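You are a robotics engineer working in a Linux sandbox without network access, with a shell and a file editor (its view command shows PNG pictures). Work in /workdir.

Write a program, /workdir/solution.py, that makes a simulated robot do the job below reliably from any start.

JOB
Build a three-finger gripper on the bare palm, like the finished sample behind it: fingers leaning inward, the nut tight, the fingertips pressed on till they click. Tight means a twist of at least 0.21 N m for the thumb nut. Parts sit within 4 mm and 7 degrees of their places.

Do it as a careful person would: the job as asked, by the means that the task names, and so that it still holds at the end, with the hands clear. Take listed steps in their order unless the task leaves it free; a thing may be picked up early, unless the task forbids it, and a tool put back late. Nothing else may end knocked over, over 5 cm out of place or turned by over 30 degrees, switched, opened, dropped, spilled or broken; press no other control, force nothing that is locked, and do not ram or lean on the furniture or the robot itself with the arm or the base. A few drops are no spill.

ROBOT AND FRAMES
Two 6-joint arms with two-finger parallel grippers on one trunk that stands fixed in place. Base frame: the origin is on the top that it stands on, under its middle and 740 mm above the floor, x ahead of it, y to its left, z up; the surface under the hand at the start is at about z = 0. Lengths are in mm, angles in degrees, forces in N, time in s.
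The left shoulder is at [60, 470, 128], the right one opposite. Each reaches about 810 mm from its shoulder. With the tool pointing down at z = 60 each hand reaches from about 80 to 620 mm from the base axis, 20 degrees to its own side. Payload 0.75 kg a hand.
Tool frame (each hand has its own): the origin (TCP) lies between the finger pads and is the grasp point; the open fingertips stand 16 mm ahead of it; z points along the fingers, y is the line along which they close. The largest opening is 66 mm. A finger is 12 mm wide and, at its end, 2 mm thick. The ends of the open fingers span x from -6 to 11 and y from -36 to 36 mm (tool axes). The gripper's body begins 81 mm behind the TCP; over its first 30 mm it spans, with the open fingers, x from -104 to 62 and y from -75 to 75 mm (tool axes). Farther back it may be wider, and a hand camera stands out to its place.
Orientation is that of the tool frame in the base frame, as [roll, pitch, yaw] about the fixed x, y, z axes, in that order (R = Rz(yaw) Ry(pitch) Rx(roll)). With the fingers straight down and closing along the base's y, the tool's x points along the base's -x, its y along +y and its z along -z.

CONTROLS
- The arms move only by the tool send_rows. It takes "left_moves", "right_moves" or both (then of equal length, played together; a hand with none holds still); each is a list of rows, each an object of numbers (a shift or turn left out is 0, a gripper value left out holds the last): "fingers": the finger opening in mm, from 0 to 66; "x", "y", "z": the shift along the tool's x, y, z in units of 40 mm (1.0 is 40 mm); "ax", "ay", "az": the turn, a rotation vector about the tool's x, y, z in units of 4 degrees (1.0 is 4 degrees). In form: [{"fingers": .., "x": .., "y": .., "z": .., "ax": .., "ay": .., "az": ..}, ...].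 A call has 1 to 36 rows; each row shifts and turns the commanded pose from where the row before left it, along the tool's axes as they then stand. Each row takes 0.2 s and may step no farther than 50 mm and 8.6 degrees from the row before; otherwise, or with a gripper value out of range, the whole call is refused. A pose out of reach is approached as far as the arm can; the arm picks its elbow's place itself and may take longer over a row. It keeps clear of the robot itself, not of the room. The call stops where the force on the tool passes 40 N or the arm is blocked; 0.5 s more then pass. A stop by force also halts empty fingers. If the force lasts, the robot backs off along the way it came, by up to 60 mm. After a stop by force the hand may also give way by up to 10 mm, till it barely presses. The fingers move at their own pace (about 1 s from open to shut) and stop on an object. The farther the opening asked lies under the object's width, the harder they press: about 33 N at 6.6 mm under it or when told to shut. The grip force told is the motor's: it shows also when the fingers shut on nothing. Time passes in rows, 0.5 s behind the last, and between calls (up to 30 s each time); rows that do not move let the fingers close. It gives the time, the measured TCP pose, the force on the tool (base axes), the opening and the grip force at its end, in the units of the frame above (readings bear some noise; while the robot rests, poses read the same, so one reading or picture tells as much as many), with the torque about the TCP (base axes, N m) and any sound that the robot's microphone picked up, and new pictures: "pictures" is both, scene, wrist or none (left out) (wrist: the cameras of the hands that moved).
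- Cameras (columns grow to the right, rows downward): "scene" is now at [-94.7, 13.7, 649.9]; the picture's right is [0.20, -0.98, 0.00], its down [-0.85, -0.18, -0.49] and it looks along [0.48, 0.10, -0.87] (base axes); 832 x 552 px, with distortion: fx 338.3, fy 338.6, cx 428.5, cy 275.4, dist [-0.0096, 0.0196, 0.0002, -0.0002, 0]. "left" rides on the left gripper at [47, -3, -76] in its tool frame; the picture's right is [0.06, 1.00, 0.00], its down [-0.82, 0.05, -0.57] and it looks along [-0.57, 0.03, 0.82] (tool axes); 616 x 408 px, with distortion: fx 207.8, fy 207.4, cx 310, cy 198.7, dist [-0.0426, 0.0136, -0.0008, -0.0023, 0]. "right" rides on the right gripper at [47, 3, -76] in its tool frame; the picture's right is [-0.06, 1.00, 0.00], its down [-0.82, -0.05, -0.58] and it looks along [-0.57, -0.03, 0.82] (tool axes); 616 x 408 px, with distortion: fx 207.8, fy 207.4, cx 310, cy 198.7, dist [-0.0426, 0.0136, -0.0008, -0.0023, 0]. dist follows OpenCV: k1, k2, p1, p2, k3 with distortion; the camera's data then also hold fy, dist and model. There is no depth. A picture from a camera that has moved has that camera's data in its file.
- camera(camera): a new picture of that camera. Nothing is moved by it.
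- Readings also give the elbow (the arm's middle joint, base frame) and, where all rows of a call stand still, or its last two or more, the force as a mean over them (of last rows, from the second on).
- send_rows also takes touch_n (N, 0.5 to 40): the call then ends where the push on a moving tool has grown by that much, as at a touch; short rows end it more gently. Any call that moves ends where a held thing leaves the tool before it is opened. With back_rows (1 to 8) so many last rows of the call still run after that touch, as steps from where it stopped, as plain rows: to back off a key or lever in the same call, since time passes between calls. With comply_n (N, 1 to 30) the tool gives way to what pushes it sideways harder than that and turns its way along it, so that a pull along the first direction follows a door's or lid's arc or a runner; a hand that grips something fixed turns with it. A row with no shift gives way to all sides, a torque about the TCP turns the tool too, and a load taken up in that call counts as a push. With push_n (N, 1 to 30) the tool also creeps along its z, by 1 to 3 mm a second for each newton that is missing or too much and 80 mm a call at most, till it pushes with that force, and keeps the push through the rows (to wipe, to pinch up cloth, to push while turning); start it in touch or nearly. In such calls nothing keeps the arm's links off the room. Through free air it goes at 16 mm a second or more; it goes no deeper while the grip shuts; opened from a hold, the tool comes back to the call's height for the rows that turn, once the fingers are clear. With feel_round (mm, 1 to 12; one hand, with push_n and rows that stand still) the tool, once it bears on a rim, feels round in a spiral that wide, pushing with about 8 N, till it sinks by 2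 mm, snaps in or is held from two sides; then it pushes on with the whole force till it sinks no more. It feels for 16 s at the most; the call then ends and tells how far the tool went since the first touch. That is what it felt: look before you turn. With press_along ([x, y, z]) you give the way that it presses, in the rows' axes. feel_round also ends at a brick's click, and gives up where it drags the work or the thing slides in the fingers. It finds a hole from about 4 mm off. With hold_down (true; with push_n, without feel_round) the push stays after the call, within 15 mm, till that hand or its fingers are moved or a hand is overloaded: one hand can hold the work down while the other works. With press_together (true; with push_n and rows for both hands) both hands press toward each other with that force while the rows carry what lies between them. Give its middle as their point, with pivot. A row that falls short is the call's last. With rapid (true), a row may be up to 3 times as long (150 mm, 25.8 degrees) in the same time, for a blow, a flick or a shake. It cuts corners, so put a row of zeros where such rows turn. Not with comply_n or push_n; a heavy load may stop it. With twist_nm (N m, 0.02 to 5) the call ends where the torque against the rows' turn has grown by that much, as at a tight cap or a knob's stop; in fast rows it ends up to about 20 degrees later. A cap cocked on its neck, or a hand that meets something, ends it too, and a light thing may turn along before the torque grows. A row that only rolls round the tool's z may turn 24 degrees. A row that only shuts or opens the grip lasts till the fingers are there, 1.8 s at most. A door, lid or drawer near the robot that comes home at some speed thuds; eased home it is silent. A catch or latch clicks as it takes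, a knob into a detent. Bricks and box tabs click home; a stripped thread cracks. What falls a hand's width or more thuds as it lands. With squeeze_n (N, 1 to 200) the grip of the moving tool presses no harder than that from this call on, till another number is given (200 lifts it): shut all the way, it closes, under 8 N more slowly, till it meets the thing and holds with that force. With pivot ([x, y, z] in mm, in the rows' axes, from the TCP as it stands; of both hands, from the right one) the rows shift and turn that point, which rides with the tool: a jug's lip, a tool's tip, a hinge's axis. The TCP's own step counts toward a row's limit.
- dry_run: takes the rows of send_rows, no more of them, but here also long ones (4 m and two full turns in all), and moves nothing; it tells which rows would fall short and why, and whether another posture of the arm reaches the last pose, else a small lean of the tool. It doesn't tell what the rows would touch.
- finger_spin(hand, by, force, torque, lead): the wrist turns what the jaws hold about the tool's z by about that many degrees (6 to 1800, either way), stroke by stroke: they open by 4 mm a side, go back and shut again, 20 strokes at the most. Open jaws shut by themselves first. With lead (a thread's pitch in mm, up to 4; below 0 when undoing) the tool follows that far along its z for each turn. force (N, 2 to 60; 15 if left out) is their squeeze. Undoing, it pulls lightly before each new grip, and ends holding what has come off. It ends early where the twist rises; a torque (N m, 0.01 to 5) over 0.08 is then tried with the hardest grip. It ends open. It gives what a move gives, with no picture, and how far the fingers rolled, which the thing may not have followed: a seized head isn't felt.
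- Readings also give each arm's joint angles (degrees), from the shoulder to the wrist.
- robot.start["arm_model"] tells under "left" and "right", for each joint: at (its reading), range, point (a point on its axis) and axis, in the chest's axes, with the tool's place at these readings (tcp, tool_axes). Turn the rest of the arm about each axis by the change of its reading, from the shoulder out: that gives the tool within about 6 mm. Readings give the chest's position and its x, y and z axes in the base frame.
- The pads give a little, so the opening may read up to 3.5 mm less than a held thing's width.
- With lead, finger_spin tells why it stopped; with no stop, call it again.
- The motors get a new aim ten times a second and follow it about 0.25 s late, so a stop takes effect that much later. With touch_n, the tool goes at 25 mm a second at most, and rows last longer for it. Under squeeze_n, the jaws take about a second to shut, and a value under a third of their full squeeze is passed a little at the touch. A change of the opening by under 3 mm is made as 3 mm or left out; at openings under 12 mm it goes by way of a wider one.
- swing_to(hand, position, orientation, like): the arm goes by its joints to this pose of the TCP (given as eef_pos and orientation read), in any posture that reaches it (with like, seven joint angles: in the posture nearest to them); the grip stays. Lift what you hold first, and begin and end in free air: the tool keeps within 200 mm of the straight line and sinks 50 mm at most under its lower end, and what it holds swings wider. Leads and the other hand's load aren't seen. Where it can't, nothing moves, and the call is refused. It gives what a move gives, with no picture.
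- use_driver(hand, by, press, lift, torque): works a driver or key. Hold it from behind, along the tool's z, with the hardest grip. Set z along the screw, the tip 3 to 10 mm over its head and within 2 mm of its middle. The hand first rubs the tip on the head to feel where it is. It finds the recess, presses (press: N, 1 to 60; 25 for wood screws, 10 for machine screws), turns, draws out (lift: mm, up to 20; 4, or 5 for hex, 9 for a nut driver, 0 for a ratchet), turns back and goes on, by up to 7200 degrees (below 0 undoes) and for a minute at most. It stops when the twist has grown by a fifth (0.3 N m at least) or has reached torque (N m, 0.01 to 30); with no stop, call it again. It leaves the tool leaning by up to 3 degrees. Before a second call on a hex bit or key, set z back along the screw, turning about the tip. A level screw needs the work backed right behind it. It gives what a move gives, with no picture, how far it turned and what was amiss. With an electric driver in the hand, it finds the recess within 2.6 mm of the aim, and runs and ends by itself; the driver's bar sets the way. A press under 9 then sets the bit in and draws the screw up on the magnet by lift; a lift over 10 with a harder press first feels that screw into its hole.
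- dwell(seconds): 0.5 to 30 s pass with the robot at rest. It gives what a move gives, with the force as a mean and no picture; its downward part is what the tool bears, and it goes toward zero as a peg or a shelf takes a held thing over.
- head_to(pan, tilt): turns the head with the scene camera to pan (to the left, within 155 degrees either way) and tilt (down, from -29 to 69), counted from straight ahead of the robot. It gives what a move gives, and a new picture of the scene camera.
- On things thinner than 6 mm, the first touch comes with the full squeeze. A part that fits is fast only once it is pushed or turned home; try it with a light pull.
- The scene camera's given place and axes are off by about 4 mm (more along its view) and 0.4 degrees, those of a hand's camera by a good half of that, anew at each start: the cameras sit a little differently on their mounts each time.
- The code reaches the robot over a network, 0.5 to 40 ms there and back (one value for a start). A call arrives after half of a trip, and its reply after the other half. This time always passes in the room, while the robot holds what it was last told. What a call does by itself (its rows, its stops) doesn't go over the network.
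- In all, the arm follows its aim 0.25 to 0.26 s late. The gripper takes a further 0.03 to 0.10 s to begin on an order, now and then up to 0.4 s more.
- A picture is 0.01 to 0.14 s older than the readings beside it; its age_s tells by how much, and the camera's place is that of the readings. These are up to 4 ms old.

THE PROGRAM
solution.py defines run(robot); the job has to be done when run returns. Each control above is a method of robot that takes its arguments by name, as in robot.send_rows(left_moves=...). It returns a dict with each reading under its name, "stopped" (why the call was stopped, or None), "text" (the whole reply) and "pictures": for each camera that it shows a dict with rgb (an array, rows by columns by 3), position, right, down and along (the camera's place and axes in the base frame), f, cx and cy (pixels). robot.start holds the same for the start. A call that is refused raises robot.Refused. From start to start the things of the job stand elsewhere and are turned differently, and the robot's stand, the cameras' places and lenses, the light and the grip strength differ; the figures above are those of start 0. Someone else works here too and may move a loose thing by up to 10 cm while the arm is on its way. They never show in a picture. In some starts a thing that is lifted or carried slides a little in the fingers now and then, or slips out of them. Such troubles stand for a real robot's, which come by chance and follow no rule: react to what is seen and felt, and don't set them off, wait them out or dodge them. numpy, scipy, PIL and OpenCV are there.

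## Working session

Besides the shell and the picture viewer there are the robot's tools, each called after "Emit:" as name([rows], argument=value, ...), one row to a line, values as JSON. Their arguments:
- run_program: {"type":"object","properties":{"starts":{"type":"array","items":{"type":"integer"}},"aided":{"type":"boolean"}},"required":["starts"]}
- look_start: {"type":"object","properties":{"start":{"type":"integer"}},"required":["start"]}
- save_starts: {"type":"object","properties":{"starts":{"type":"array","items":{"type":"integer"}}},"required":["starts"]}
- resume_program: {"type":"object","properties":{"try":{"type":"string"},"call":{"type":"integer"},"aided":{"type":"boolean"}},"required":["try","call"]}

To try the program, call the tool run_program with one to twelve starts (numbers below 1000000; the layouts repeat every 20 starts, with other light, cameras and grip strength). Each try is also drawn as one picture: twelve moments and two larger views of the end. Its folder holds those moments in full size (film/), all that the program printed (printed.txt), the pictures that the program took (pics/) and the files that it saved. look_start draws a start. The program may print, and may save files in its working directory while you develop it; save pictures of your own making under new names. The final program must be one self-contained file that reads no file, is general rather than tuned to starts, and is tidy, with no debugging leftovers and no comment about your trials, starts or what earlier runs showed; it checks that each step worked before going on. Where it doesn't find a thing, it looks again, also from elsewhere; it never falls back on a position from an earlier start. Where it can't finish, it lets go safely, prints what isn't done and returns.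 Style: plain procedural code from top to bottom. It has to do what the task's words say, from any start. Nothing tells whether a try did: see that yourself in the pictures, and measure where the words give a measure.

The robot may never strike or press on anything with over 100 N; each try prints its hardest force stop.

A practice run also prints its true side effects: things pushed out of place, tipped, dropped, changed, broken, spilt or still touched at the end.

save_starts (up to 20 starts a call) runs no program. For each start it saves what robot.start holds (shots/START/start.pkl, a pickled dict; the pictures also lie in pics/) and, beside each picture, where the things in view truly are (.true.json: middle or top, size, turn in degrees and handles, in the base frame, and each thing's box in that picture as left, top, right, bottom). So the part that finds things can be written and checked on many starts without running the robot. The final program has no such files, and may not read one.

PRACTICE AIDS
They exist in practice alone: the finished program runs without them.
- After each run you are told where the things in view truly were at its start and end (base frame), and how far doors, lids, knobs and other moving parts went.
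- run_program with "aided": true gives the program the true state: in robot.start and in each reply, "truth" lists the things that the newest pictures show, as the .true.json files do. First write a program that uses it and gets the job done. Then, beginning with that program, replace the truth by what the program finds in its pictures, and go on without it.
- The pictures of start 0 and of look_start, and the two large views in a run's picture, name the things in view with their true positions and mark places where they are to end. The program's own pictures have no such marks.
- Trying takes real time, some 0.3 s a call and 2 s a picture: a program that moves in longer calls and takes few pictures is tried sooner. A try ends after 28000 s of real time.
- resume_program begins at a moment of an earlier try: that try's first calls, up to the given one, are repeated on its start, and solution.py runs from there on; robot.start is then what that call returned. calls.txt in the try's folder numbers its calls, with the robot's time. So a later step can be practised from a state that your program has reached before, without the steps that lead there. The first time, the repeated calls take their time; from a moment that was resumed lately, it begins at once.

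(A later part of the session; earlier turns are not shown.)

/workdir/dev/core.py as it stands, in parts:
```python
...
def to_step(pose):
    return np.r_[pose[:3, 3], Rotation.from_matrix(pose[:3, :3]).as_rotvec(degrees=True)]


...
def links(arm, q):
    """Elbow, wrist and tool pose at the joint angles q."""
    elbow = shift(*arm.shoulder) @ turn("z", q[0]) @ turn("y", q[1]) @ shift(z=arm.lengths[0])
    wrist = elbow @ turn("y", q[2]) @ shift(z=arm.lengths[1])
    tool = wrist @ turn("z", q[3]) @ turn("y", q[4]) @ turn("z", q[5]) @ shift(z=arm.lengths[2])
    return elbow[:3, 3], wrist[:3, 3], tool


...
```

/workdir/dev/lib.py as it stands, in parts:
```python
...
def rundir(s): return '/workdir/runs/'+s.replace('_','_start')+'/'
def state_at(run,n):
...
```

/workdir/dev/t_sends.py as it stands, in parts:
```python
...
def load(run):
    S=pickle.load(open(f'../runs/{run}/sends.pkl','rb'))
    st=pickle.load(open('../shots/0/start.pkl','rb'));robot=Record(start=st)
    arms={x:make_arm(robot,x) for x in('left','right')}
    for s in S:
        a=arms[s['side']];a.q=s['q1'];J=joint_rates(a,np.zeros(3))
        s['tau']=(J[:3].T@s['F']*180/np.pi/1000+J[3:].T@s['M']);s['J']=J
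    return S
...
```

View /tmp/m.png

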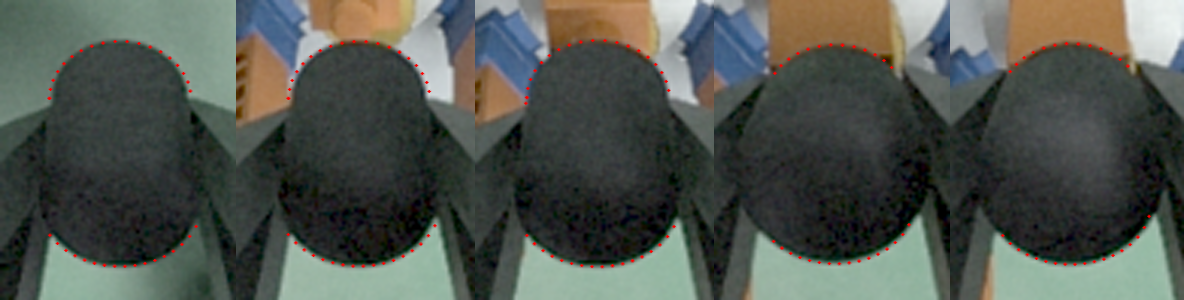

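```bash
cd /workdir/dev && export OMP_NUM_THREADS=1 OPENBLAS_NUM_THREADS=1 && python3 - <<'E'
from lib import *
allL=[]
for f in sorted(glob.glob('/workdir/runs/02[345]_start*/sends.pkl')):
    S=pickle.load(open(f,'rb'))
    L=np.array([np.r_[s['n'],s['aims'][-1]-s['q1']] for s in S if len(s['aims'])>=9])
    L[:,1:]=(L[:,1:]+180)%360-180
    big=L[abs(L[:,1:]).max(1)>2.5]
    print(f.split('/')[-2],len(L),'max',abs(L[:,1:]).max(0).round(1),'first big',big[0].round(1) if len(big) else '',len(big))
    if not len(big): allL.append(L[:,1:])
allL=np.vstack(allL); print(np.percentile(allL,[0.5,50,99.5],axis=0))
E
```

```text
023_start140 87 max [1.6 2.1 1.2 1.5 1.1 1.6] first big  0
023_start141 68 max [1.  2.7 1.4 1.5 1.1 1.2] first big [ 9.   0.1 -2.7  0.3 -0.8 -0.3  0.5] 1
023_start142 71 max [1.1 2.3 1.6 1.2 1.4 1.6] first big  0
023_start143 107 max [1.7 2.5 1.7 3.7 1.1 3.8] first big [260.    0.2  -1.    0.6  -3.7   0.2   3.8] 2
023_start144 65 max [1.2 2.4 1.4 1.2 1.4 1.2] first big  0
023_start145 101 max [1.7 1.8 1.8 1.5 1.  2. ] first big  0
023_start148 108 max [5.8 2.4 6.7 4.1 6.1 6.5] first big [791.    5.8   0.9  -6.7  -4.1   6.1   6.5] 1
023_start149 88 max [1.9 1.9 1.2 1.5 0.9 1.6] first big  0
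023_start150 81 max [1.2 3.  3.1 1.3 1.5 1.3] first big [411.    0.1  -1.5   3.1  -0.4  -1.5  -1.3] 3
023_start153 58 max [1.4 2.1 1.4 1.3 1.2 1.4] first big  0
024_start160 56 max [1.5 2.4 1.6 1.2 1.1 1.1] first big  0
024_start161 56 max [0.8 2.6 1.4 1.6 1.1 1.2] first big [367.   -0.   -2.6   1.4   0.4  -1.   -0.4] 1
024_start162 56 max [1.  2.  1.6 1.  1.1 1.3] first big  0
024_start163 51 max [0.9 2.2 1.2 0.9 0.8 1.3] first big  0
024_start164 57 max [1.6 2.5 1.6 1.3 1.4 1.6] first big  0
024_start165 58 max [1.2 3.  1.9 1.3 1.  1.3] first big [403.    0.2  -3.    1.9   0.3  -1.   -0.1] 1
024_start166 77 max [1.5 2.4 1.8 1.3 0.8 1.7] first big  0
024_start167 61 max [4.8 2.6 6.8 3.6 5.5 4.5] first big [370.   -0.1  -2.6   0.9   0.7  -0.6  -0.4] 6
024_start168 61 max [3.4 4.4 7.2 3.1 6.  3.2] first big [548.    0.4   4.4  -7.2  -1.    6.    0.3] 3
024_start169 56 max [1.5 2.1 1.4 1.5 1.2 1.5] first big  0
025_start170 49 max [1.6 2.5 1.1 1.4 0.9 1.4] first big [450.   -0.2  -2.5   1.1   0.4  -0.8  -0.2] 1
025_start171 55 max [1.2 2.7 2.  1.6 1.3 1.5] first big [467.   -0.1  -2.7   2.    0.4  -1.2  -0.3] 2
025_start172 50 max [0.6 2.7 1.6 1.2 1.4 0.9] first big [ 8.   0.  -2.7  0.1 -0.8 -0.1  0.3] 2
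025_start173 55 max [2.  3.2 3.4 1.4 2.4 1.6] first big [117.    0.   -3.2   3.4   0.5  -2.4   0. ] 4
025_start174 57 max [1.7 2.5 1.5 1.2 1.1 1.6] first big [346.    0.2  -2.5   1.5   0.1  -0.7   0.5] 1
025_start175 66 max [1.3 2.1 1.6 1.  1.1 1.4] first big  0
025_start176 51 max [1.1 2.2 1.  1.1 1.1 1.2] first big  0
025_start177 50 max [0.5 2.9 1.8 1.9 1.4 1. ] first big [ 9.   0.1 -2.9  0.5 -1.1 -0.   0.5] 3
025_start178 128 max [2.  2.2 2.4 1.6 1.3 2. ] first big  0
025_start179 132 max [164.6  78.4  91.2 175.6  62.7 170. ] first big [108.    5.4   3.2  11.8  -4.3 -10.1   5.1] 59
025_start186 59 max [1.4 2.5 1.8 1.7 1.2 1.7] first big [102.   -0.1  -2.5   1.8   0.6  -1.2  -0.1] 1
[[-1.6  -2.26 -1.83 -1.22 -1.19 -1.57]
 [-0.04 -0.15  0.08  0.17 -0.13 -0.08]
 [ 1.39  1.49  1.56  1.49  0.83  1.64]]
```

```bash
cd /workdir/dev && export OMP_NUM_THREADS=1 OPENBLAS_NUM_THREADS=1 && python3 - <<'E'
from lib import *
for run,n in (('023_148',787),('024_167',470),('024_168',542),('025_179',845)):
    print(run); cell=state_at(run,n)
    for s in pickle.load(open(rundir(run)+'sends.pkl','rb')):
        if n-3<=s['n']<=n+5:
            arm=cell.arms[s['side']]
            print(s['n'],s['side'][0],'q',s['q1'].round(1),'lag',(s['aims'][-1]-s['q1']).round(1),'cart',to_step(inv(links(arm,s['q1'])[2])@links(arm,s['aims'][-1])[2]).round(1),'F',s['F'])
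print(cell.arms['left'].low,cell.arms['left'].high)
E
```

```text
023_148
784 r q [ 82.9  42.3  58.8 -53.5  60.3 -97.4] lag [-0.5  0.6  0.1  2.4 -0.1 -1.2] cart [-9.7  1.8  6.5 -0.3 -2.4 -0.2] F [-1.1  3.4 11.4]
785 r q [ 82.7  42.2  58.9 -53.1  60.2 -97.5] lag [-0.3  2.  -0.1  2.3  0.3 -0.5] cart [-21.    1.7  14.3  -1.4  -3.   -0.5] F [-0.4 -1.3 11.7]
786 r q [ 82.8  42.4  59.1 -52.9  60.5 -96.9] lag [-0.1  2.3 -0.2  1.8  0.4 -0.6] cart [-21.6  -0.3  14.   -1.3  -2.6  -1. ] F [-0.3 -3.4 12.4]
788 r q [ 86.   39.5  65.2 -55.2  61.  -91.3] lag [-0.4 -0.2 -4.5  4.6  3.3 -6. ] cart [ 14.3  -0.9 -10.8  -0.6  -2.4  -0.2] F [0.4 5.2 0.3]
791 r q [ -5.6 -10.7  93.1   6.2  96.   -9.8] lag [ 5.8  0.9 -6.7 -4.1  6.1  6.5] cart [  0.3  13.9 -28.7   3.8   1.1   0.9] F [ 3.1 -0.6  2.3]
024_167
467 r q [75.7 41.2 46.7  2.8 76.3 -6.7] lag [-0.2  0.9  0.7  0.5 -0.1 -0.6] cart [ 4.9 -0.7 12.  -0.6  1.4 -0.2] F [-1.2 -3.6  7.7]
468 r q [75.9 41.3 46.6  2.4 76.3 -7. ] lag [-0.   1.2  0.9  0.4 -0.1 -0.3] cart [ 6.1  1.1 15.6 -0.6  1.9 -0.1] F [-1.   0.5 11.7]
469 r q [76.  41.4 47.1  2.2 76.  -7. ] lag [-0.1  1.4  0.4  0.6  0.3  0.1] cart [ 5.7  0.9 15.3 -0.7  2.   0.4] F [-0.3  1.3 12.2]
471 r q [76.1 38.1 49.8  2.  76.  -6.9] lag [-0.3  0.8 -6.   0.7  5.5 -0. ] cart [ -6.8  -0.6 -23.   -0.7   0.3   0.2] F [ 0.9  0.7 -2.4]
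474 r q [ 70.1   7.9 114.6  20.4  54.9 -92.9] lag [ 0.3  0.1 -2.1 -0.7  5.1  2.6] cart [-4.9  5.5 -8.2 -3.3  0.1  1.4] F [0.6 0.3 2. ]
024_168
539 l q [-60.8  10.4  95.4   0.5  41.6  -1.5] lag [ 0.2  1.3  0.5 -0.7  0.3  0.8] cart [ 9.3  0.  10.6  0.3  2.1  0.1] F [-0.3 -1.9 11. ]
540 l q [-60.6  10.4  95.5  -0.5  41.2  -0.3] lag [ 0.4  1.5  0.7 -0.9  0.3  0.6] cart [11.4  1.5 12.7  0.3  2.5 -0.4] F [ 0.8 -1.4 11.7]
541 l q [-60.4  10.8  95.8  -0.8  41.1  -0.4] lag [ 0.4  1.5  0.6 -0.7  0.6  0.4] cart [11.8  1.8 12.1  0.2  2.7 -0.6] F [ 0.3  0.1 12.1]
543 l q [-60.5   5.   98.7  -1.   42.1   0. ] lag [ 0.4  0.6 -3.4 -0.7  4.8  0. ] cart [-6.1  0.6 -8.4  0.3  2.  -0.7] F [ 0.6 -3.3 -0.8]
546 l q [-64.6  20.1  63.8  -1.7  84.5   1.7] lag [ 0.5  2.7 -4.6 -0.9  4.2 -0. ] cart [-4.6  0.4 -2.5  0.9  2.3 -0.5] F [ 1.7 -2.2  1.7]
025_179
842 l q [-50.5  15.3  84.8   0.   65.4   4.1] lag [ 0.2  2.6  1.2  0.3 -0.2  0.1] cart [ 9.9  2.  24.6 -0.   3.7 -0. ] F [-1.2  1.3 18.4]
843 l q [-50.4  15.5  84.5  -0.   65.6   4.4] lag [ 0.2  2.9  1.4  0.4 -0.3  0.2] cart [11.3  1.8 28.2 -0.   4.1  0.1] F [-1.3  1.1 21.1]
844 l q [-50.5  16.8  84.5   0.   65.7   4.6] lag [ 0.3  2.2  1.4  0.3 -0.1  0. ] cart [10.9  1.9 22.7 -0.   3.6 -0.1] F [ 0.5 -0.3 15.8]
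846 l q [-50.4  13.8  86.4  -0.   66.5   4.7] lag [ 0.3  1.6 -4.8  0.3  5.1 -0.1] cart [ -6.5   4.  -11.2  -0.2   2.   -0.2] F [ 0.7  0.9 -2.9]
849 l q [-78.7  53.2  45.3   4.3  66.2  -5.5] lag [ 1.   2.3 -2.1 -2.4  3.7  1.3] cart [10.   2.7 12.6  1.7  4.1 -0.6] F [-0.6 -1.7  1.1]
[-175.    -92.77   12.   -175.     12.   -175.  ] [175.    81.23 166.77 175.   126.01 175.  ]
```

```bash
cd /workdir && cat >> dev/t_tips.py <<'E'
print()
for r in rows:
    L=np.array([v for v in r['L'] if len(v)==10])
    if len(L) and ((L[:,3]>6.3)&(L[:,9]>7)).any():
        print('SEQ',r['run'][:3],r['run'][-3:],r['n'],'p',r['pitch'],' '.join('%.1f/%.0f'%(v[3],v[9]) for v in L if v[3]<12), 'snap', '%.1f'%r['snap'][3] if isinstance(r['snap'],list) else r['snap'])
E
python3 dev/t_tips.py 020 021 022 023 024 025 | grep -c snap; python3 dev/t_tips.py 020 021 022 023 024 025 | grep SEQ | cut -c1-250
```

```text
148
SEQ 020 107 533 p 15 10.3/2 9.4/1 8.4/5 7.1/7 5.9/7 6.0/1 5.8/4 5.4/8 snap 0.4
SEQ 020 120 568 p 0 8.6/2 8.2/6 8.4/-0 8.6/2 8.4/14 7.7/17 6.7/17 3.8/13 0.8/20 0.6/19 0.5/22 0.2/21 -0.4/24 -3.8/25 -3.9/26 -4.4/26 -4.8/30 snap None
SEQ 020 125 471 p 15 11.9/1 9.8/2 9.8/4 9.7/6 9.9/7 9.9/7 9.7/11 9.7/13 9.5/16 9.5/18 11.9/1 9.1/2 8.1/6 7.3/8 5.9/8 5.1/10 4.8/6 4.5/10 snap 0.3
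SEQ 020 126 603 p 0 11.9/4 7.9/10 4.6/8 snap 3.3
SEQ 021 121 1072 p 0 11.1/1 10.3/2 9.8/5 9.7/11 9.5/12 9.2/17 8.9/19 snap None
SEQ 021 129 535 p 45 10.6/1 10.4/6 10.1/11 10.0/13 9.7/15 9.7/13 9.8/12 9.8/13 9.4/10 snap 0.8
SEQ 022 128 336 p 15 10.3/8 8.4/4 10.3/-1 8.7/1 7.1/3 4.6/12 snap 1.3
SEQ 022 130 445 p 45 9.4/1 8.4/9 8.2/13 6.5/15 5.3/12 4.6/11 0.3/11 -1.2/13 -1.5/15 -1.9/16 -2.6/19 -4.4/25 -35.0/3 snap None
SEQ 022 131 358 p 0 11.7/1 10.0/3 8.8/4 7.7/6 6.4/8 6.3/8 5.8/4 5.2/7 4.3/10 snap 0.8
SEQ 023 141 568 p 60 11.1/2 10.9/4 10.3/9 10.1/12 10.4/16 7.6/10 4.9/16 4.4/19 3.9/22 3.8/24 3.3/26 1.5/26 snap -0.9
SEQ 023 145 621 p 0 11.5/1 10.1/2 9.6/6 9.4/9 9.3/12 9.3/15 9.3/16 9.2/20 11.0/2 9.1/2 7.9/6 6.1/7 5.3/9 snap 1.9
SEQ 023 145 660 p 0 10.4/3 8.5/5 6.8/8 6.5/10 5.9/9 6.0/7 snap 1.5
SEQ 023 150 537 p 0 10.3/1 10.0/4 9.9/7 9.7/9 9.6/15 9.6/16 9.7/16 9.6/18 11.7/2 11.9/1 8.9/1 7.6/5 6.0/6 5.5/6 5.1/6 4.1/10 snap -0.1
SEQ 024 161 486 p 0 10.8/1 10.1/3 9.2/14 8.9/16 8.8/20 9.4/4 5.1/9 4.4/11 2.1/8 snap 0.2
SEQ 024 167 499 p 30 8.9/9 7.7/12 7.4/12 snap 3.7
SEQ 024 169 460 p 0 9.3/0 8.3/7 8.0/8 8.1/8 7.4/12 3.1/10 2.1/16 1.7/22 1.6/22 0.7/26 snap -12.2
SEQ 025 172 432 p 0 11.6/3 9.1/7 6.6/10 snap 3.5
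SEQ 025 178 500 p 15 9.8/2 9.7/3 9.3/7 9.0/12 9.0/13 9.1/12 9.1/13 9.1/15 8.9/16 8.8/18 2.0/17 1.1/20 0.5/20 -0.9/26 -2.0/29 -3.0/28 11.1/2 10.7/3 4.1/2 2.6/3 2.0/6 2.2/1 1.9/3 1.2/5 -0.3/15 snap -4.0
```

```bash
cd /workdir && ls src dev dev/keep && wc -l src/* && cat dev/mk.sh dev/core.sh && cat src/a_base* src/b_shapes*
```

```text
dev:
cal1.pkl
cal1.py
cal2.py
core.py
core.sh
ed.py
fitgeo.py
g_fi.py
g_fi2.py
g_jaw.py
g_kn.py
g_palm.py
g_rd.py
geo.py
keep
kin.py
lib.py
mk.sh
mkx.py
mont.py
mounts.pkl
pic.py
plot.py
rel.py
runs
show.sh
sum.py
t1.py
t118.py
t_cal.py
t_close.py
t_k.py
t_lean.py
t_m.py
t_m2.py
t_ng.py
t_ng2.py
t_plan.py
t_probe.py
t_probe2.py
t_probe3.py
t_probe4.py
t_rests.py
t_s.py
t_scene.py
t_sends.py
t_tipfit.py
t_tipgrip.py
t_tips.py
x_all.py
x_cal.py
x_common.py
x_drop.py
x_ident.py
x_kn.py
x_nut.py
x_nut2.py
x_probe.py
x_servo.py
x_trace.py
xhead.py

dev/keep:
s1
s1_182.pkl
s1_out.txt
src_run021
src_run022
src_run023
src_run025

src:
a_base.py
b_shapes.py
c_arm.py
d_vision.py
e_search.py
f_paths.py
g_look.py
g_seats.py
h_grasps.py
i_handle.py
j_mount.py
k_job.py
   70 src/a_base.py
  153 src/b_shapes.py
  178 src/c_arm.py
  251 src/d_vision.py
  182 src/e_search.py
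   98 src/f_paths.py
  198 src/g_look.py
   28 src/g_seats.py
  173 src/h_grasps.py
  207 src/i_handle.py
  275 src/j_mount.py
  171 src/k_job.py
 1984 total
#!/bin/bash
# usage: [STATE=runs/x/stateN.pkl] mk.sh files...  (core sources + experiment -> solution.py)
cd /workdir; cat src/[a-y]_*.py "$@" > solution.py
if [ -n "$STATE" ]; then echo "import base64; _STATE = pickle.loads(base64.b64decode('$(base64 -w0 $STATE)'))" >> solution.py; fi
python3 -m py_compile solution.py && wc -l solution.py
#!/bin/bash
cat /workdir/src/[a-y]_*.py > /workdir/dev/core.py
"""Builds the three-finger gripper on the bare palm: knuckles, clamp plate, nut, fingers, tips.

Lengths are in mm, angles in degrees, forces in N. A pose is a 4 x 4 matrix, in the base frame
unless its name says otherwise. A part's frame has its origin at the middle of its foot, z up and,
once it is mounted, x pointing away from the palm's stud.
"""
import contextlib
import itertools
from types import SimpleNamespace as Record

import cv2
import numpy as np
from numpy.linalg import inv, norm
from scipy.optimize import least_squares, lsq_linear
from scipy.spatial import ConvexHull
from scipy.spatial.transform import Rotation


class Trouble(Exception):
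    """A step did not work; the message says what was seen or felt."""


# ---------------------------------------------------------------- poses

UP = np.array([0.0, 0.0, 1.0])


def shift(x=0.0, y=0.0, z=0.0):
    pose = np.eye(4)
    pose[:3, 3] = x, y, z
    return pose


def turn(axis, degrees):
    i, j = {"x": (1, 2), "y": (2, 0), "z": (0, 1)}[axis]
    pose = np.eye(4)
    pose[i, i] = pose[j, j] = np.cos(np.radians(degrees))
    pose[j, i] = np.sin(np.radians(degrees))
    pose[i, j] = -pose[j, i]
    return pose


def from_step(step):
    """The pose given by a shift and a rotation vector."""
    pose = shift(*step[:3])
    pose[:3, :3] = cv2.Rodrigues(np.radians(np.asarray(step[3:], float)))[0]
    return pose


def to_step(pose):
    return np.r_[pose[:3, 3], Rotation.from_matrix(pose[:3, :3]).as_rotvec(degrees=True)]


def place(pose, points):
    return np.asarray(points, float) @ pose[:3, :3].T + pose[:3, 3]


def angle_between(a, b):
    return np.degrees(np.arccos(np.clip(np.dot(a, b) / (norm(a) * norm(b)), -1, 1)))


def heading(vector):
    return np.degrees(np.arctan2(vector[1], vector[0]))


def levelled(pose):
    """The nearest pose that stands upright on the table."""
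    return shift(*pose[:2, 3]) @ turn("z", heading(pose[:2, 0]))


# ---------------------------------------------------------------- shapes

def block(x0, x1, half_y, z0, z1):
    corners = ((x0, -half_y), (x1, -half_y), (x1, half_y), (x0, half_y))
    return np.array([[x, y, z] for z in (z0, z1) for x, y in corners], float)


def ring(radius, z, count=24, x=0.0):
    """Edge samples round a level circle. A sample is a point and the piece of edge that it stands for."""
    a = np.linspace(0, 2 * np.pi, count, endpoint=False)
    spokes = radius * np.c_[np.cos(a), np.sin(a), 0 * a]
    return np.c_[spokes + [x, 0, z], np.cross([0, 0, a[1]], spokes)]


def lathe(*profile, x=0.0):
    """Corners of a convex round body with the profile (radius, z), ..."""
    return np.vstack([ring(radius, z, 20, x)[:, :3] for radius, z in profile])


def line(a, b, spacing=2.5):
    """Edge samples along a straight edge."""
    a, b = np.array(a, float), np.array(b, float)
    count = max(1, int(norm(b - a) / spacing))
    along = (np.arange(count)[:, None] + 1) / (count + 1)
    return np.c_[a + along * (b - a), np.tile((b - a) / count, (count, 1))]


def outline(corners, spacing=2.5):
    return np.vstack([line(a, b, spacing) for a, b in zip(corners, np.roll(corners, -1, axis=0))])


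def prism_edges(corners, spacing=2.5):
    low, high = np.split(corners, 2)
    return np.vstack([outline(low, spacing), outline(high, spacing)] + [line(a, b, spacing) for a, b in zip(low, high)])


def place_edges(pose, edges):
    return np.c_[place(pose, edges[:, :3]), edges[:, 3:] @ pose[:3, :3].T]


def planes_of(corners):
    return np.unique(np.round(ConvexHull(corners).equations, 5), axis=0)


def make_shape(solids, edges=(), rounds=(), marks=(), domes=(), spacing=5.0, colour=None, sides=(), period=360):
    """A body made of convex solids.

    Rounds are upright cylinders (radius, z0, z1, x) whose flanks show as edges. Marks are a face's normal and
    the edges in that face. Domes are rounded upper rims (radius, z, rounding), which show only in outline.
    Sides are the directions that can point down when the body has fallen over. Turned by the period about its z,
    it looks the same.
    """
    planes = [planes_of(solid) for solid in solids]
    skin = list(solids)
    for solid, faces in zip(solids, planes):
        axes = [np.linspace(a, b, int((b - a) / spacing) + 2) for a, b in zip(solid.min(0), solid.max(0))]
        grid = np.stack(np.meshgrid(*axes), -1).reshape(-1, 3)
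        depth = (grid @ faces[:, :3].T + faces[:, 3]).max(1)
        skin.append(grid[(depth < 0.01) & (depth > -0.8 * spacing)])
    corners = np.vstack(solids)
    middle = (corners.min(0) + corners.max(0)) / 2
    rests = []
    for down in ((0, 0, -1), *sides):
        rest = turn("y", angle_between(down, -UP)) @ turn("z", -heading(down))
        rests.append(shift(*-place(rest, middle)[:2], -place(rest, corners)[:, 2].min()) @ rest)
    return Record(solids=solids, planes=planes, edges=np.vstack([np.zeros((0, 6)), *edges]), rounds=rounds, marks=marks,
                  domes=domes, skin=np.vstack(skin), corners=corners, middle=middle, colour=colour, rests=rests, period=period,
                  radius=norm(corners - middle, axis=1).max())


PALM_TOP = 58.0
STUD_TOP = 96.0
PEG_X = -12.0
BLADE = shift(-5.4, 0, 54) @ turn("y", -10.4)
# Turned end for end or round its length, a part may look nearly the same.
LOOK_ALIKES = {"finger": [BLADE @ turn("y", end) @ turn("z", side) @ inv(BLADE) for end in (0, 180) for side in (0, 90, 180, 270)],
               "tip": [np.eye(4), shift(z=27) @ turn("x", 180)],
               "nut": [np.eye(4), shift(z=20) @ turn("x", 180)]}


def palm_shape():
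    half = [(19.2, 8.05), (35.3, 8.05), (35.3, 13.1), (61.7, 13.1)]
    pocket = [[x, -y, PALM_TOP] for x, y in half] + [[x, y, PALM_TOP] for x, y in half[::-1]]
    edges = [ring(69, PALM_TOP, 110), ring(69, PALM_TOP - 11.5, 40)]
    edges += [outline(place(turn("z", a), pocket), 3.2) for a in (0, 120, 240)]
    solids = [lathe((69, 38), (69, PALM_TOP)), lathe((52, 0), (52, 38)), lathe((4, PALM_TOP), (4, STUD_TOP))]
    return make_shape(solids, edges, [(4, PALM_TOP, STUD_TOP - 2, 0)], spacing=7, colour="grey", period=120)


def knuckle_shape():
    body, toe = block(-11.85, 11.85, 11.8, 0.2, 37.8), block(-27.9, -11, 6.8, 0.2, 11.3)
    toe_edges = prism_edges(toe)
    edges = [prism_edges(body), toe_edges[toe_edges[:, 0] < -13], outline(block(-7.8, 7.8, 5.9, 0, 37.8)[4:], 2)]
    sides = [(0, 1, 0), (0, -1, 0), (1, 0, 0), (-26.5, 0, 16.1), (0, 0, 1)]
    return make_shape([body, toe], edges, colour="blue", sides=sides)


def finger_shape():
    def ends(z, inset=0.0):
        rise = max(0.0, z - 24.8) / 65.4
        return -12.2 - 6.7 * rise + inset, 12.2 - 17.3 * rise - inset

    def face(y, heights, inset=0.0):
        return [[ends(z, inset)[0], y, z] for z in heights] + [[ends(z, inset)[1], y, z] for z in heights[::-1]]

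    half = 9.0
    tenon, foot = block(-6.7, 6.7, 4.5, 0, 19), block(*ends(18), half, 18, 24.8)
    blade = np.array(face(-half, (24.8, 89.2)) + face(half, (24.8, 89.2)))
    tenon_edges = prism_edges(tenon)
    edges = [tenon_edges[tenon_edges[:, 2] < 17], ring(3.3, 98, 12, PEG_X), ring(4.3, 96.7, 12, PEG_X)]
    edges += [outline(np.array(face(y, (18, 24.8, 89.2))), 3) for y in (-half, half)]
    edges += [line([x, -half, z], [x, half, z]) for z in (18, 89.2) for x in ends(z)]
    windows = [((0, y, 0), np.vstack([outline(np.array(face(y, (z, z + 7.45), 2.8)), 4) for z in 25.4 + 10.55 * np.arange(5)]))
               for y in (-half, half)]
    sides = [(0, 1, 0), (0, -1, 0), (65.4, 0, 17.3), (-72.2, 0, -6.7)]
    peg = lathe((4.3, 89), (4.3, 96.7), (3.3, 98), x=PEG_X)
    return make_shape([tenon, foot, blade, peg], edges, [(4.3, 89.2, 96.7, PEG_X)], windows, colour="orange", sides=sides)


SHAPES = {
    "palm": palm_shape(),
    "knuckle": knuckle_shape(),
    "finger": finger_shape(),
    "plate": make_shape([lathe((29, 0), (29, 5.4)), lathe((11.9, 5), (11.9, 22))],
                        [ring(29, 5.4, 60), ring(11.9, 22, 28), ring(11.9, 5.4, 28), ring(4.6, 22, 16), ring(29, 0, 30)],
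                        [(11.9, 5.4, 22, 0)], colour="white", sides=[(0, 0, 1), (16.6, 0, 17.1)], period=0),
    "nut": make_shape([lathe((14.8, 5), (14.8, 15)), lathe((7.5, 0), (7.5, 6))],
                      [ring(14.8, 15, 40), ring(14.8, 5, 40), ring(4.9, 15, 16), ring(7.5, 0, 20)],
                      [(14.8, 5, 15, 0), (7.5, 0, 5, 0)], [(-UP, ring(7.5, 5, 20)), (-UP, ring(4.1, 0, 16))],
                      colour="brass", sides=[(0, 0, 1), (1, 0, 0)], period=0),
    "tip": make_shape([lathe((11, 0), (11, 22), (9.6, 25.1), (6, 26.7))], [ring(11, 0.5, 40)], [(11, 0.5, 22, 0)],
                      [(-UP, ring(4.6, 0, 16))], [(11, 26.5, 4.6)], colour="black", sides=[(1, 0, 0), (0, 0, 1)], period=0),
    "holder": make_shape([block(-85, 85, 28, 0, 24)], [prism_edges(block(-85, 85, 28, 0, 24), 6)], spacing=8,
                         colour="laden", period=180),
    "stand": make_shape([block(-88, 88, 88, 0, 40)], [prism_edges(block(-88, 88, 88, 0, 40), 8)], spacing=12,
                        colour="wood", period=0),
    "sample": make_shape([lathe((54, 40), (54, 78)), lathe((71, 78), (71, 100), (52, 228))], spacing=10),
    "base": make_shape([lathe((118, 0), (118, 20)), lathe((72, 0), (72, 160)), block(-290, 0, 62, 0, 70)], spacing=20),
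    "mast": make_shape([lathe((55, 0), (55, 48)), block(-42, 42, 38, 48, 108),
                        place(shift(z=90) @ turn("y", -24), block(-24, 24, 22, 0, 520))], spacing=12),
}

# One jaw, with y counted outward from its gripping face; its mirror image; and the rest of the hand.
JAW = np.array([[x, y, z] for z, xs, ys in ((16.5, (-1.6, 8.2), (0, 2.2)), (-14, (-12.5, 14.5), (1.5, 15)),
                                            (-44, (-25, 28), (4, 27)), (-81, (-24, 26), (6, 27)))
                for x in xs for y in ys], float)
JAW_EDGES = np.vstack([line((8.2, 0, 16), (-1.6, 0, 16), 1.5), line((-2.5, 0.25, 13.5), (-19, 4.8, -32), 2),
                       line((8.5, 2.8, 14.5), (13.7, 13.8, -11.3), 2)])
JAWS = {side: make_shape([JAW * [1, side, 1]], [JAW_EDGES * [1, side, 1, 1, side, 1]], spacing=8) for side in (1, -1)}
HAND = make_shape([block(-30, 30, 78, -125, -81), block(-106, 0, 26, -135, -81), block(20, 64, 12, -95, -64),
                   block(-35, 35, 35, -225, -110)], spacing=15)
```

```bash
cd /workdir && cat src/c_arm*
```

```text
# ---------------------------------------------------------------- arms

# Width of the band in which a joint's friction holds it against its motor, shoulder to wrist.
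STICKY = np.array([0.3, 2.0, 0.7, 0.1, 0.3, 0.4])
# A joint that trails its command by more than this is held back, and the rest of the lag is given up.
MOST_LAG = 5.0
DOWN = turn("y", 180)


def make_arm(robot, side):
    start = robot.start
    model = start["arm_model"][side]
    points = np.array(model["point"], float)
    shoulder, elbow, wrist = points[1], points[3], points[5]
    arm = Record(robot=robot, side=side, bias=np.zeros(6), slack=np.zeros(6), clicked=False,
                 held=None, grip=None, grasp=None, mishaps=0, failed=[],
                 shoulder=np.array(start["chest position"]) + shoulder @ np.array(start["chest axes"]),
                 lengths=(norm(elbow - shoulder), norm(wrist - elbow), norm(model["tcp"] - wrist)))
    take_readings(arm, start)
    arm.aim = arm.read
    real = [0, 1, 3, 4, 5, 6]
    zero = (arm.q - np.array(model["at"])[real]) * [0, 1, 1, 0, 1, 0]
    arm.low, arm.high = np.array(model["range"], float)[real].T + zero
    arm.low[[2, 4]] = 12, 12
    arm.mount = arm.nominal_mount = inv(arm.read) @ camera_pose(start["pictures"][side])
    return arm


def links(arm, q):
    """Elbow, wrist and tool pose at the joint angles q."""
    elbow = shift(*arm.shoulder) @ turn("z", q[0]) @ turn("y", q[1]) @ shift(z=arm.lengths[0])
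    wrist = elbow @ turn("y", q[2]) @ shift(z=arm.lengths[1])
    tool = wrist @ turn("z", q[3]) @ turn("y", q[4]) @ turn("z", q[5]) @ shift(z=arm.lengths[2])
    return elbow[:3, 3], wrist[:3, 3], tool


def joints(arm, tool):
    """Joint angles, elbow up, for a tool pose; the elbow is straight where that is too far off."""
    upper, fore, hand = arm.lengths
    reach = tool[:3, 3] - hand * tool[:3, 2] - arm.shoulder
    bend = np.arccos(np.clip((reach @ reach - upper ** 2 - fore ** 2) / (2 * upper * fore), -1, 1))
    lean = np.arctan2(norm(reach[:2]), reach[2]) - np.arctan2(fore * np.sin(bend), upper + fore * np.cos(bend))
    rest = (turn("z", heading(reach)) @ turn("y", np.degrees(lean + bend))).T @ tool
    pitch = np.arccos(np.clip(rest[2, 2], -1, 1))
    return np.r_[heading(reach), np.degrees([lean, bend]), heading(rest[:2, 2]), np.degrees(pitch),
                 heading((-rest[2, 0], rest[2, 1]))]


def room_in_joints(arm, tool):
    """How far the nearest joint is from its end at that tool pose."""
    q = joints(arm, tool)
    return min((q - arm.low).min(), (arm.high - q).min())


def tool_pose(arm):
    """Where the tool truly is: the readings, corrected by the joints' calibration."""
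    return links(arm, arm.q + arm.bias)[2]


def take_readings(arm, reply):
    arm.read = shift(*reply[arm.side + "_eef_pos"])
    arm.read[:3, :3] = Rotation.from_euler("xyz", reply[arm.side + "_orientation"], degrees=True).as_matrix()
    arm.q = joints(arm, arm.read)
    arm.opening = reply[arm.side + "_opening"]
    arm.force = np.array(reply[arm.side + "_contact_force"])
    arm.twist = -np.array(reply[arm.side + "_moment"]) @ arm.read[:3, 2]
    arm.clicked = arm.clicked or any(sound in str(reply.get("heard")) for sound in ("snap", "click"))


def play(arm, rows, **options):
    reply = arm.robot.send_rows(**{arm.side + "_moves": rows}, **options)
    take_readings(arm, reply)
    if reply["stopped"]:
        arm.aim, arm.slack = arm.read, np.zeros(6)
        raise Trouble(f"the {arm.side} arm {reply['stopped']}")
    return reply


def row_to(arm, aim):
    """The row that takes the command to this pose."""
    step, arm.aim = to_step(inv(arm.aim) @ aim) / [40, 40, 40, 4, 4, 4], aim
    return {name: value for name, value in zip(("x", "y", "z", "ax", "ay", "az"), step.tolist()) if abs(value) > 1e-9}


def send(arm, aims):
    """Commands the tool through these poses, one a row."""
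    for first in range(0, len(aims), 36):
        before, aimed = arm.q, joints(arm, arm.aim)
        play(arm, [row_to(arm, aim) for aim in aims[first:first + 36]])
        arm.slack = np.clip(arm.slack + joints(arm, arm.aim) - aimed - (arm.q - before), -STICKY / 2, STICKY / 2)


def move_joints(arm, goals, pace=30.0):
    """Moves through these true joint angles, taking up the friction where a joint turns back."""
    aimed, slack, aims = joints(arm, arm.aim), arm.slack, []
    q = aimed + arm.bias - np.clip(aimed - arm.q, -MOST_LAG, MOST_LAG)
    for goal in goals:
        change = goal - q
        wanted = slack + (np.sign(change) * STICKY / 2 - slack) * np.clip(abs(change) / (0.05 + 0.06 * STICKY), 0, 1) ** 2
        aimed = aimed + wanted - slack
        path = [links(arm, aimed + change * t)[2] for t in np.linspace(0, 1, 9)]
        steps = abs(np.array([to_step(inv(a) @ b) for a, b in zip(path, path[1:])]))
        count = int(8 * max(norm(steps[:, :3], axis=1).max() / pace, norm(steps[:, 3:], axis=1).max() / 5.5)) + 1
        aims += [links(arm, aimed + change * (i + 1) / count)[2] for i in range(count)]
        aimed, q, slack = aimed + change, goal, wanted
    send(arm, aims)


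def move_straight(arm, goal, pace=15.0):
    now = tool_pose(arm)
    step = to_step(inv(now) @ goal)
    count = int(norm(step[:3]) / 25) + 1
    move_joints(arm, [joints(arm, now @ from_step(step * (i + 1) / count)) for i in range(count)], pace)


def joint_rates(arm, point):
    """How a point of the tool (given in its frame) shifts and the tool turns, per degree of each joint."""
    now, rates = tool_pose(arm), []
    for step in 0.01 * np.eye(6):
        then = links(arm, arm.q + arm.bias + step)[2]
        rates.append(np.r_[place(then, point) - place(now, point), to_step(then @ inv(now))[3:]] * 100)
    return np.array(rates).T


def miss_of(arm, goal, point):
    now = tool_pose(arm)
    return np.r_[place(goal, point) - place(now, point), to_step(goal @ inv(now))[3:]]


def nudge(arm, goal, point):
    """A small move toward the goal, as exact as can be for the point's level place.

    A joint that turns back stops at an uncertain angle, so it does that only where the others can't make up for it.
    """
    weights = np.array([4, 4, 1.2, 2, 2, 2.5])
    rates, miss = joint_rates(arm, point) * weights[:, None], miss_of(arm, goal, point) * weights
    best = None
    for back in itertools.product((False, True), repeat=3):
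        free = np.r_[back, True, True, True]
        low, high = np.where(free | (arm.slack < 0), -np.inf, 0), np.where(free | (arm.slack >= 0), np.inf, 0)
        solution = lsq_linear(rates, miss, (low, high), "bvls")
        cost = 2 * solution.cost + np.dot(back, (3, 14, 10))
        if best is None or cost < best.cost:
            best = Record(cost=cost, change=solution.x)
    move_joints(arm, [arm.q + arm.bias + best.change], 8)


def settle(arm, goal, point=(0, 0, 0), across=1.0, along=2.0, tries=5):
    """Brings the tool to the goal, its point to within the given level and upright distances."""
    if norm(miss_of(arm, goal, point)) > 14:
        move_straight(arm, goal)
    for _ in range(tries):
        miss = miss_of(arm, goal, point)
        if norm(miss[:2]) < across and abs(miss[2]) < along and norm(miss[3:]) < 1.5 + across / 2:
            break
        nudge(arm, goal, point)


def set_jaws(arm, opening):
    play(arm, [{"fingers": float(min(opening, 66))}])


def shift_command(arm, change):
    """Changes what the joints are told while their friction, or the work, keeps them where they are."""
    send(arm, [links(arm, joints(arm, arm.aim) + change)[2]])
    arm.slack = np.zeros(6)


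def roll(arm, degrees):
    """Turns the wrist's last joint alone, and rests for a steady reading."""
    count = int(abs(degrees) / 23) + 1
    send(arm, [arm.aim @ turn("z", degrees * min(1, (number + 1) / count)) for number in range(count + 2)])


def camera_pose(picture):
    pose = shift(*picture["position"])
    pose[:3, :3] = Rotation.from_matrix(np.c_[picture["right"], picture["down"], picture["along"]]).as_matrix()
    return pose
```

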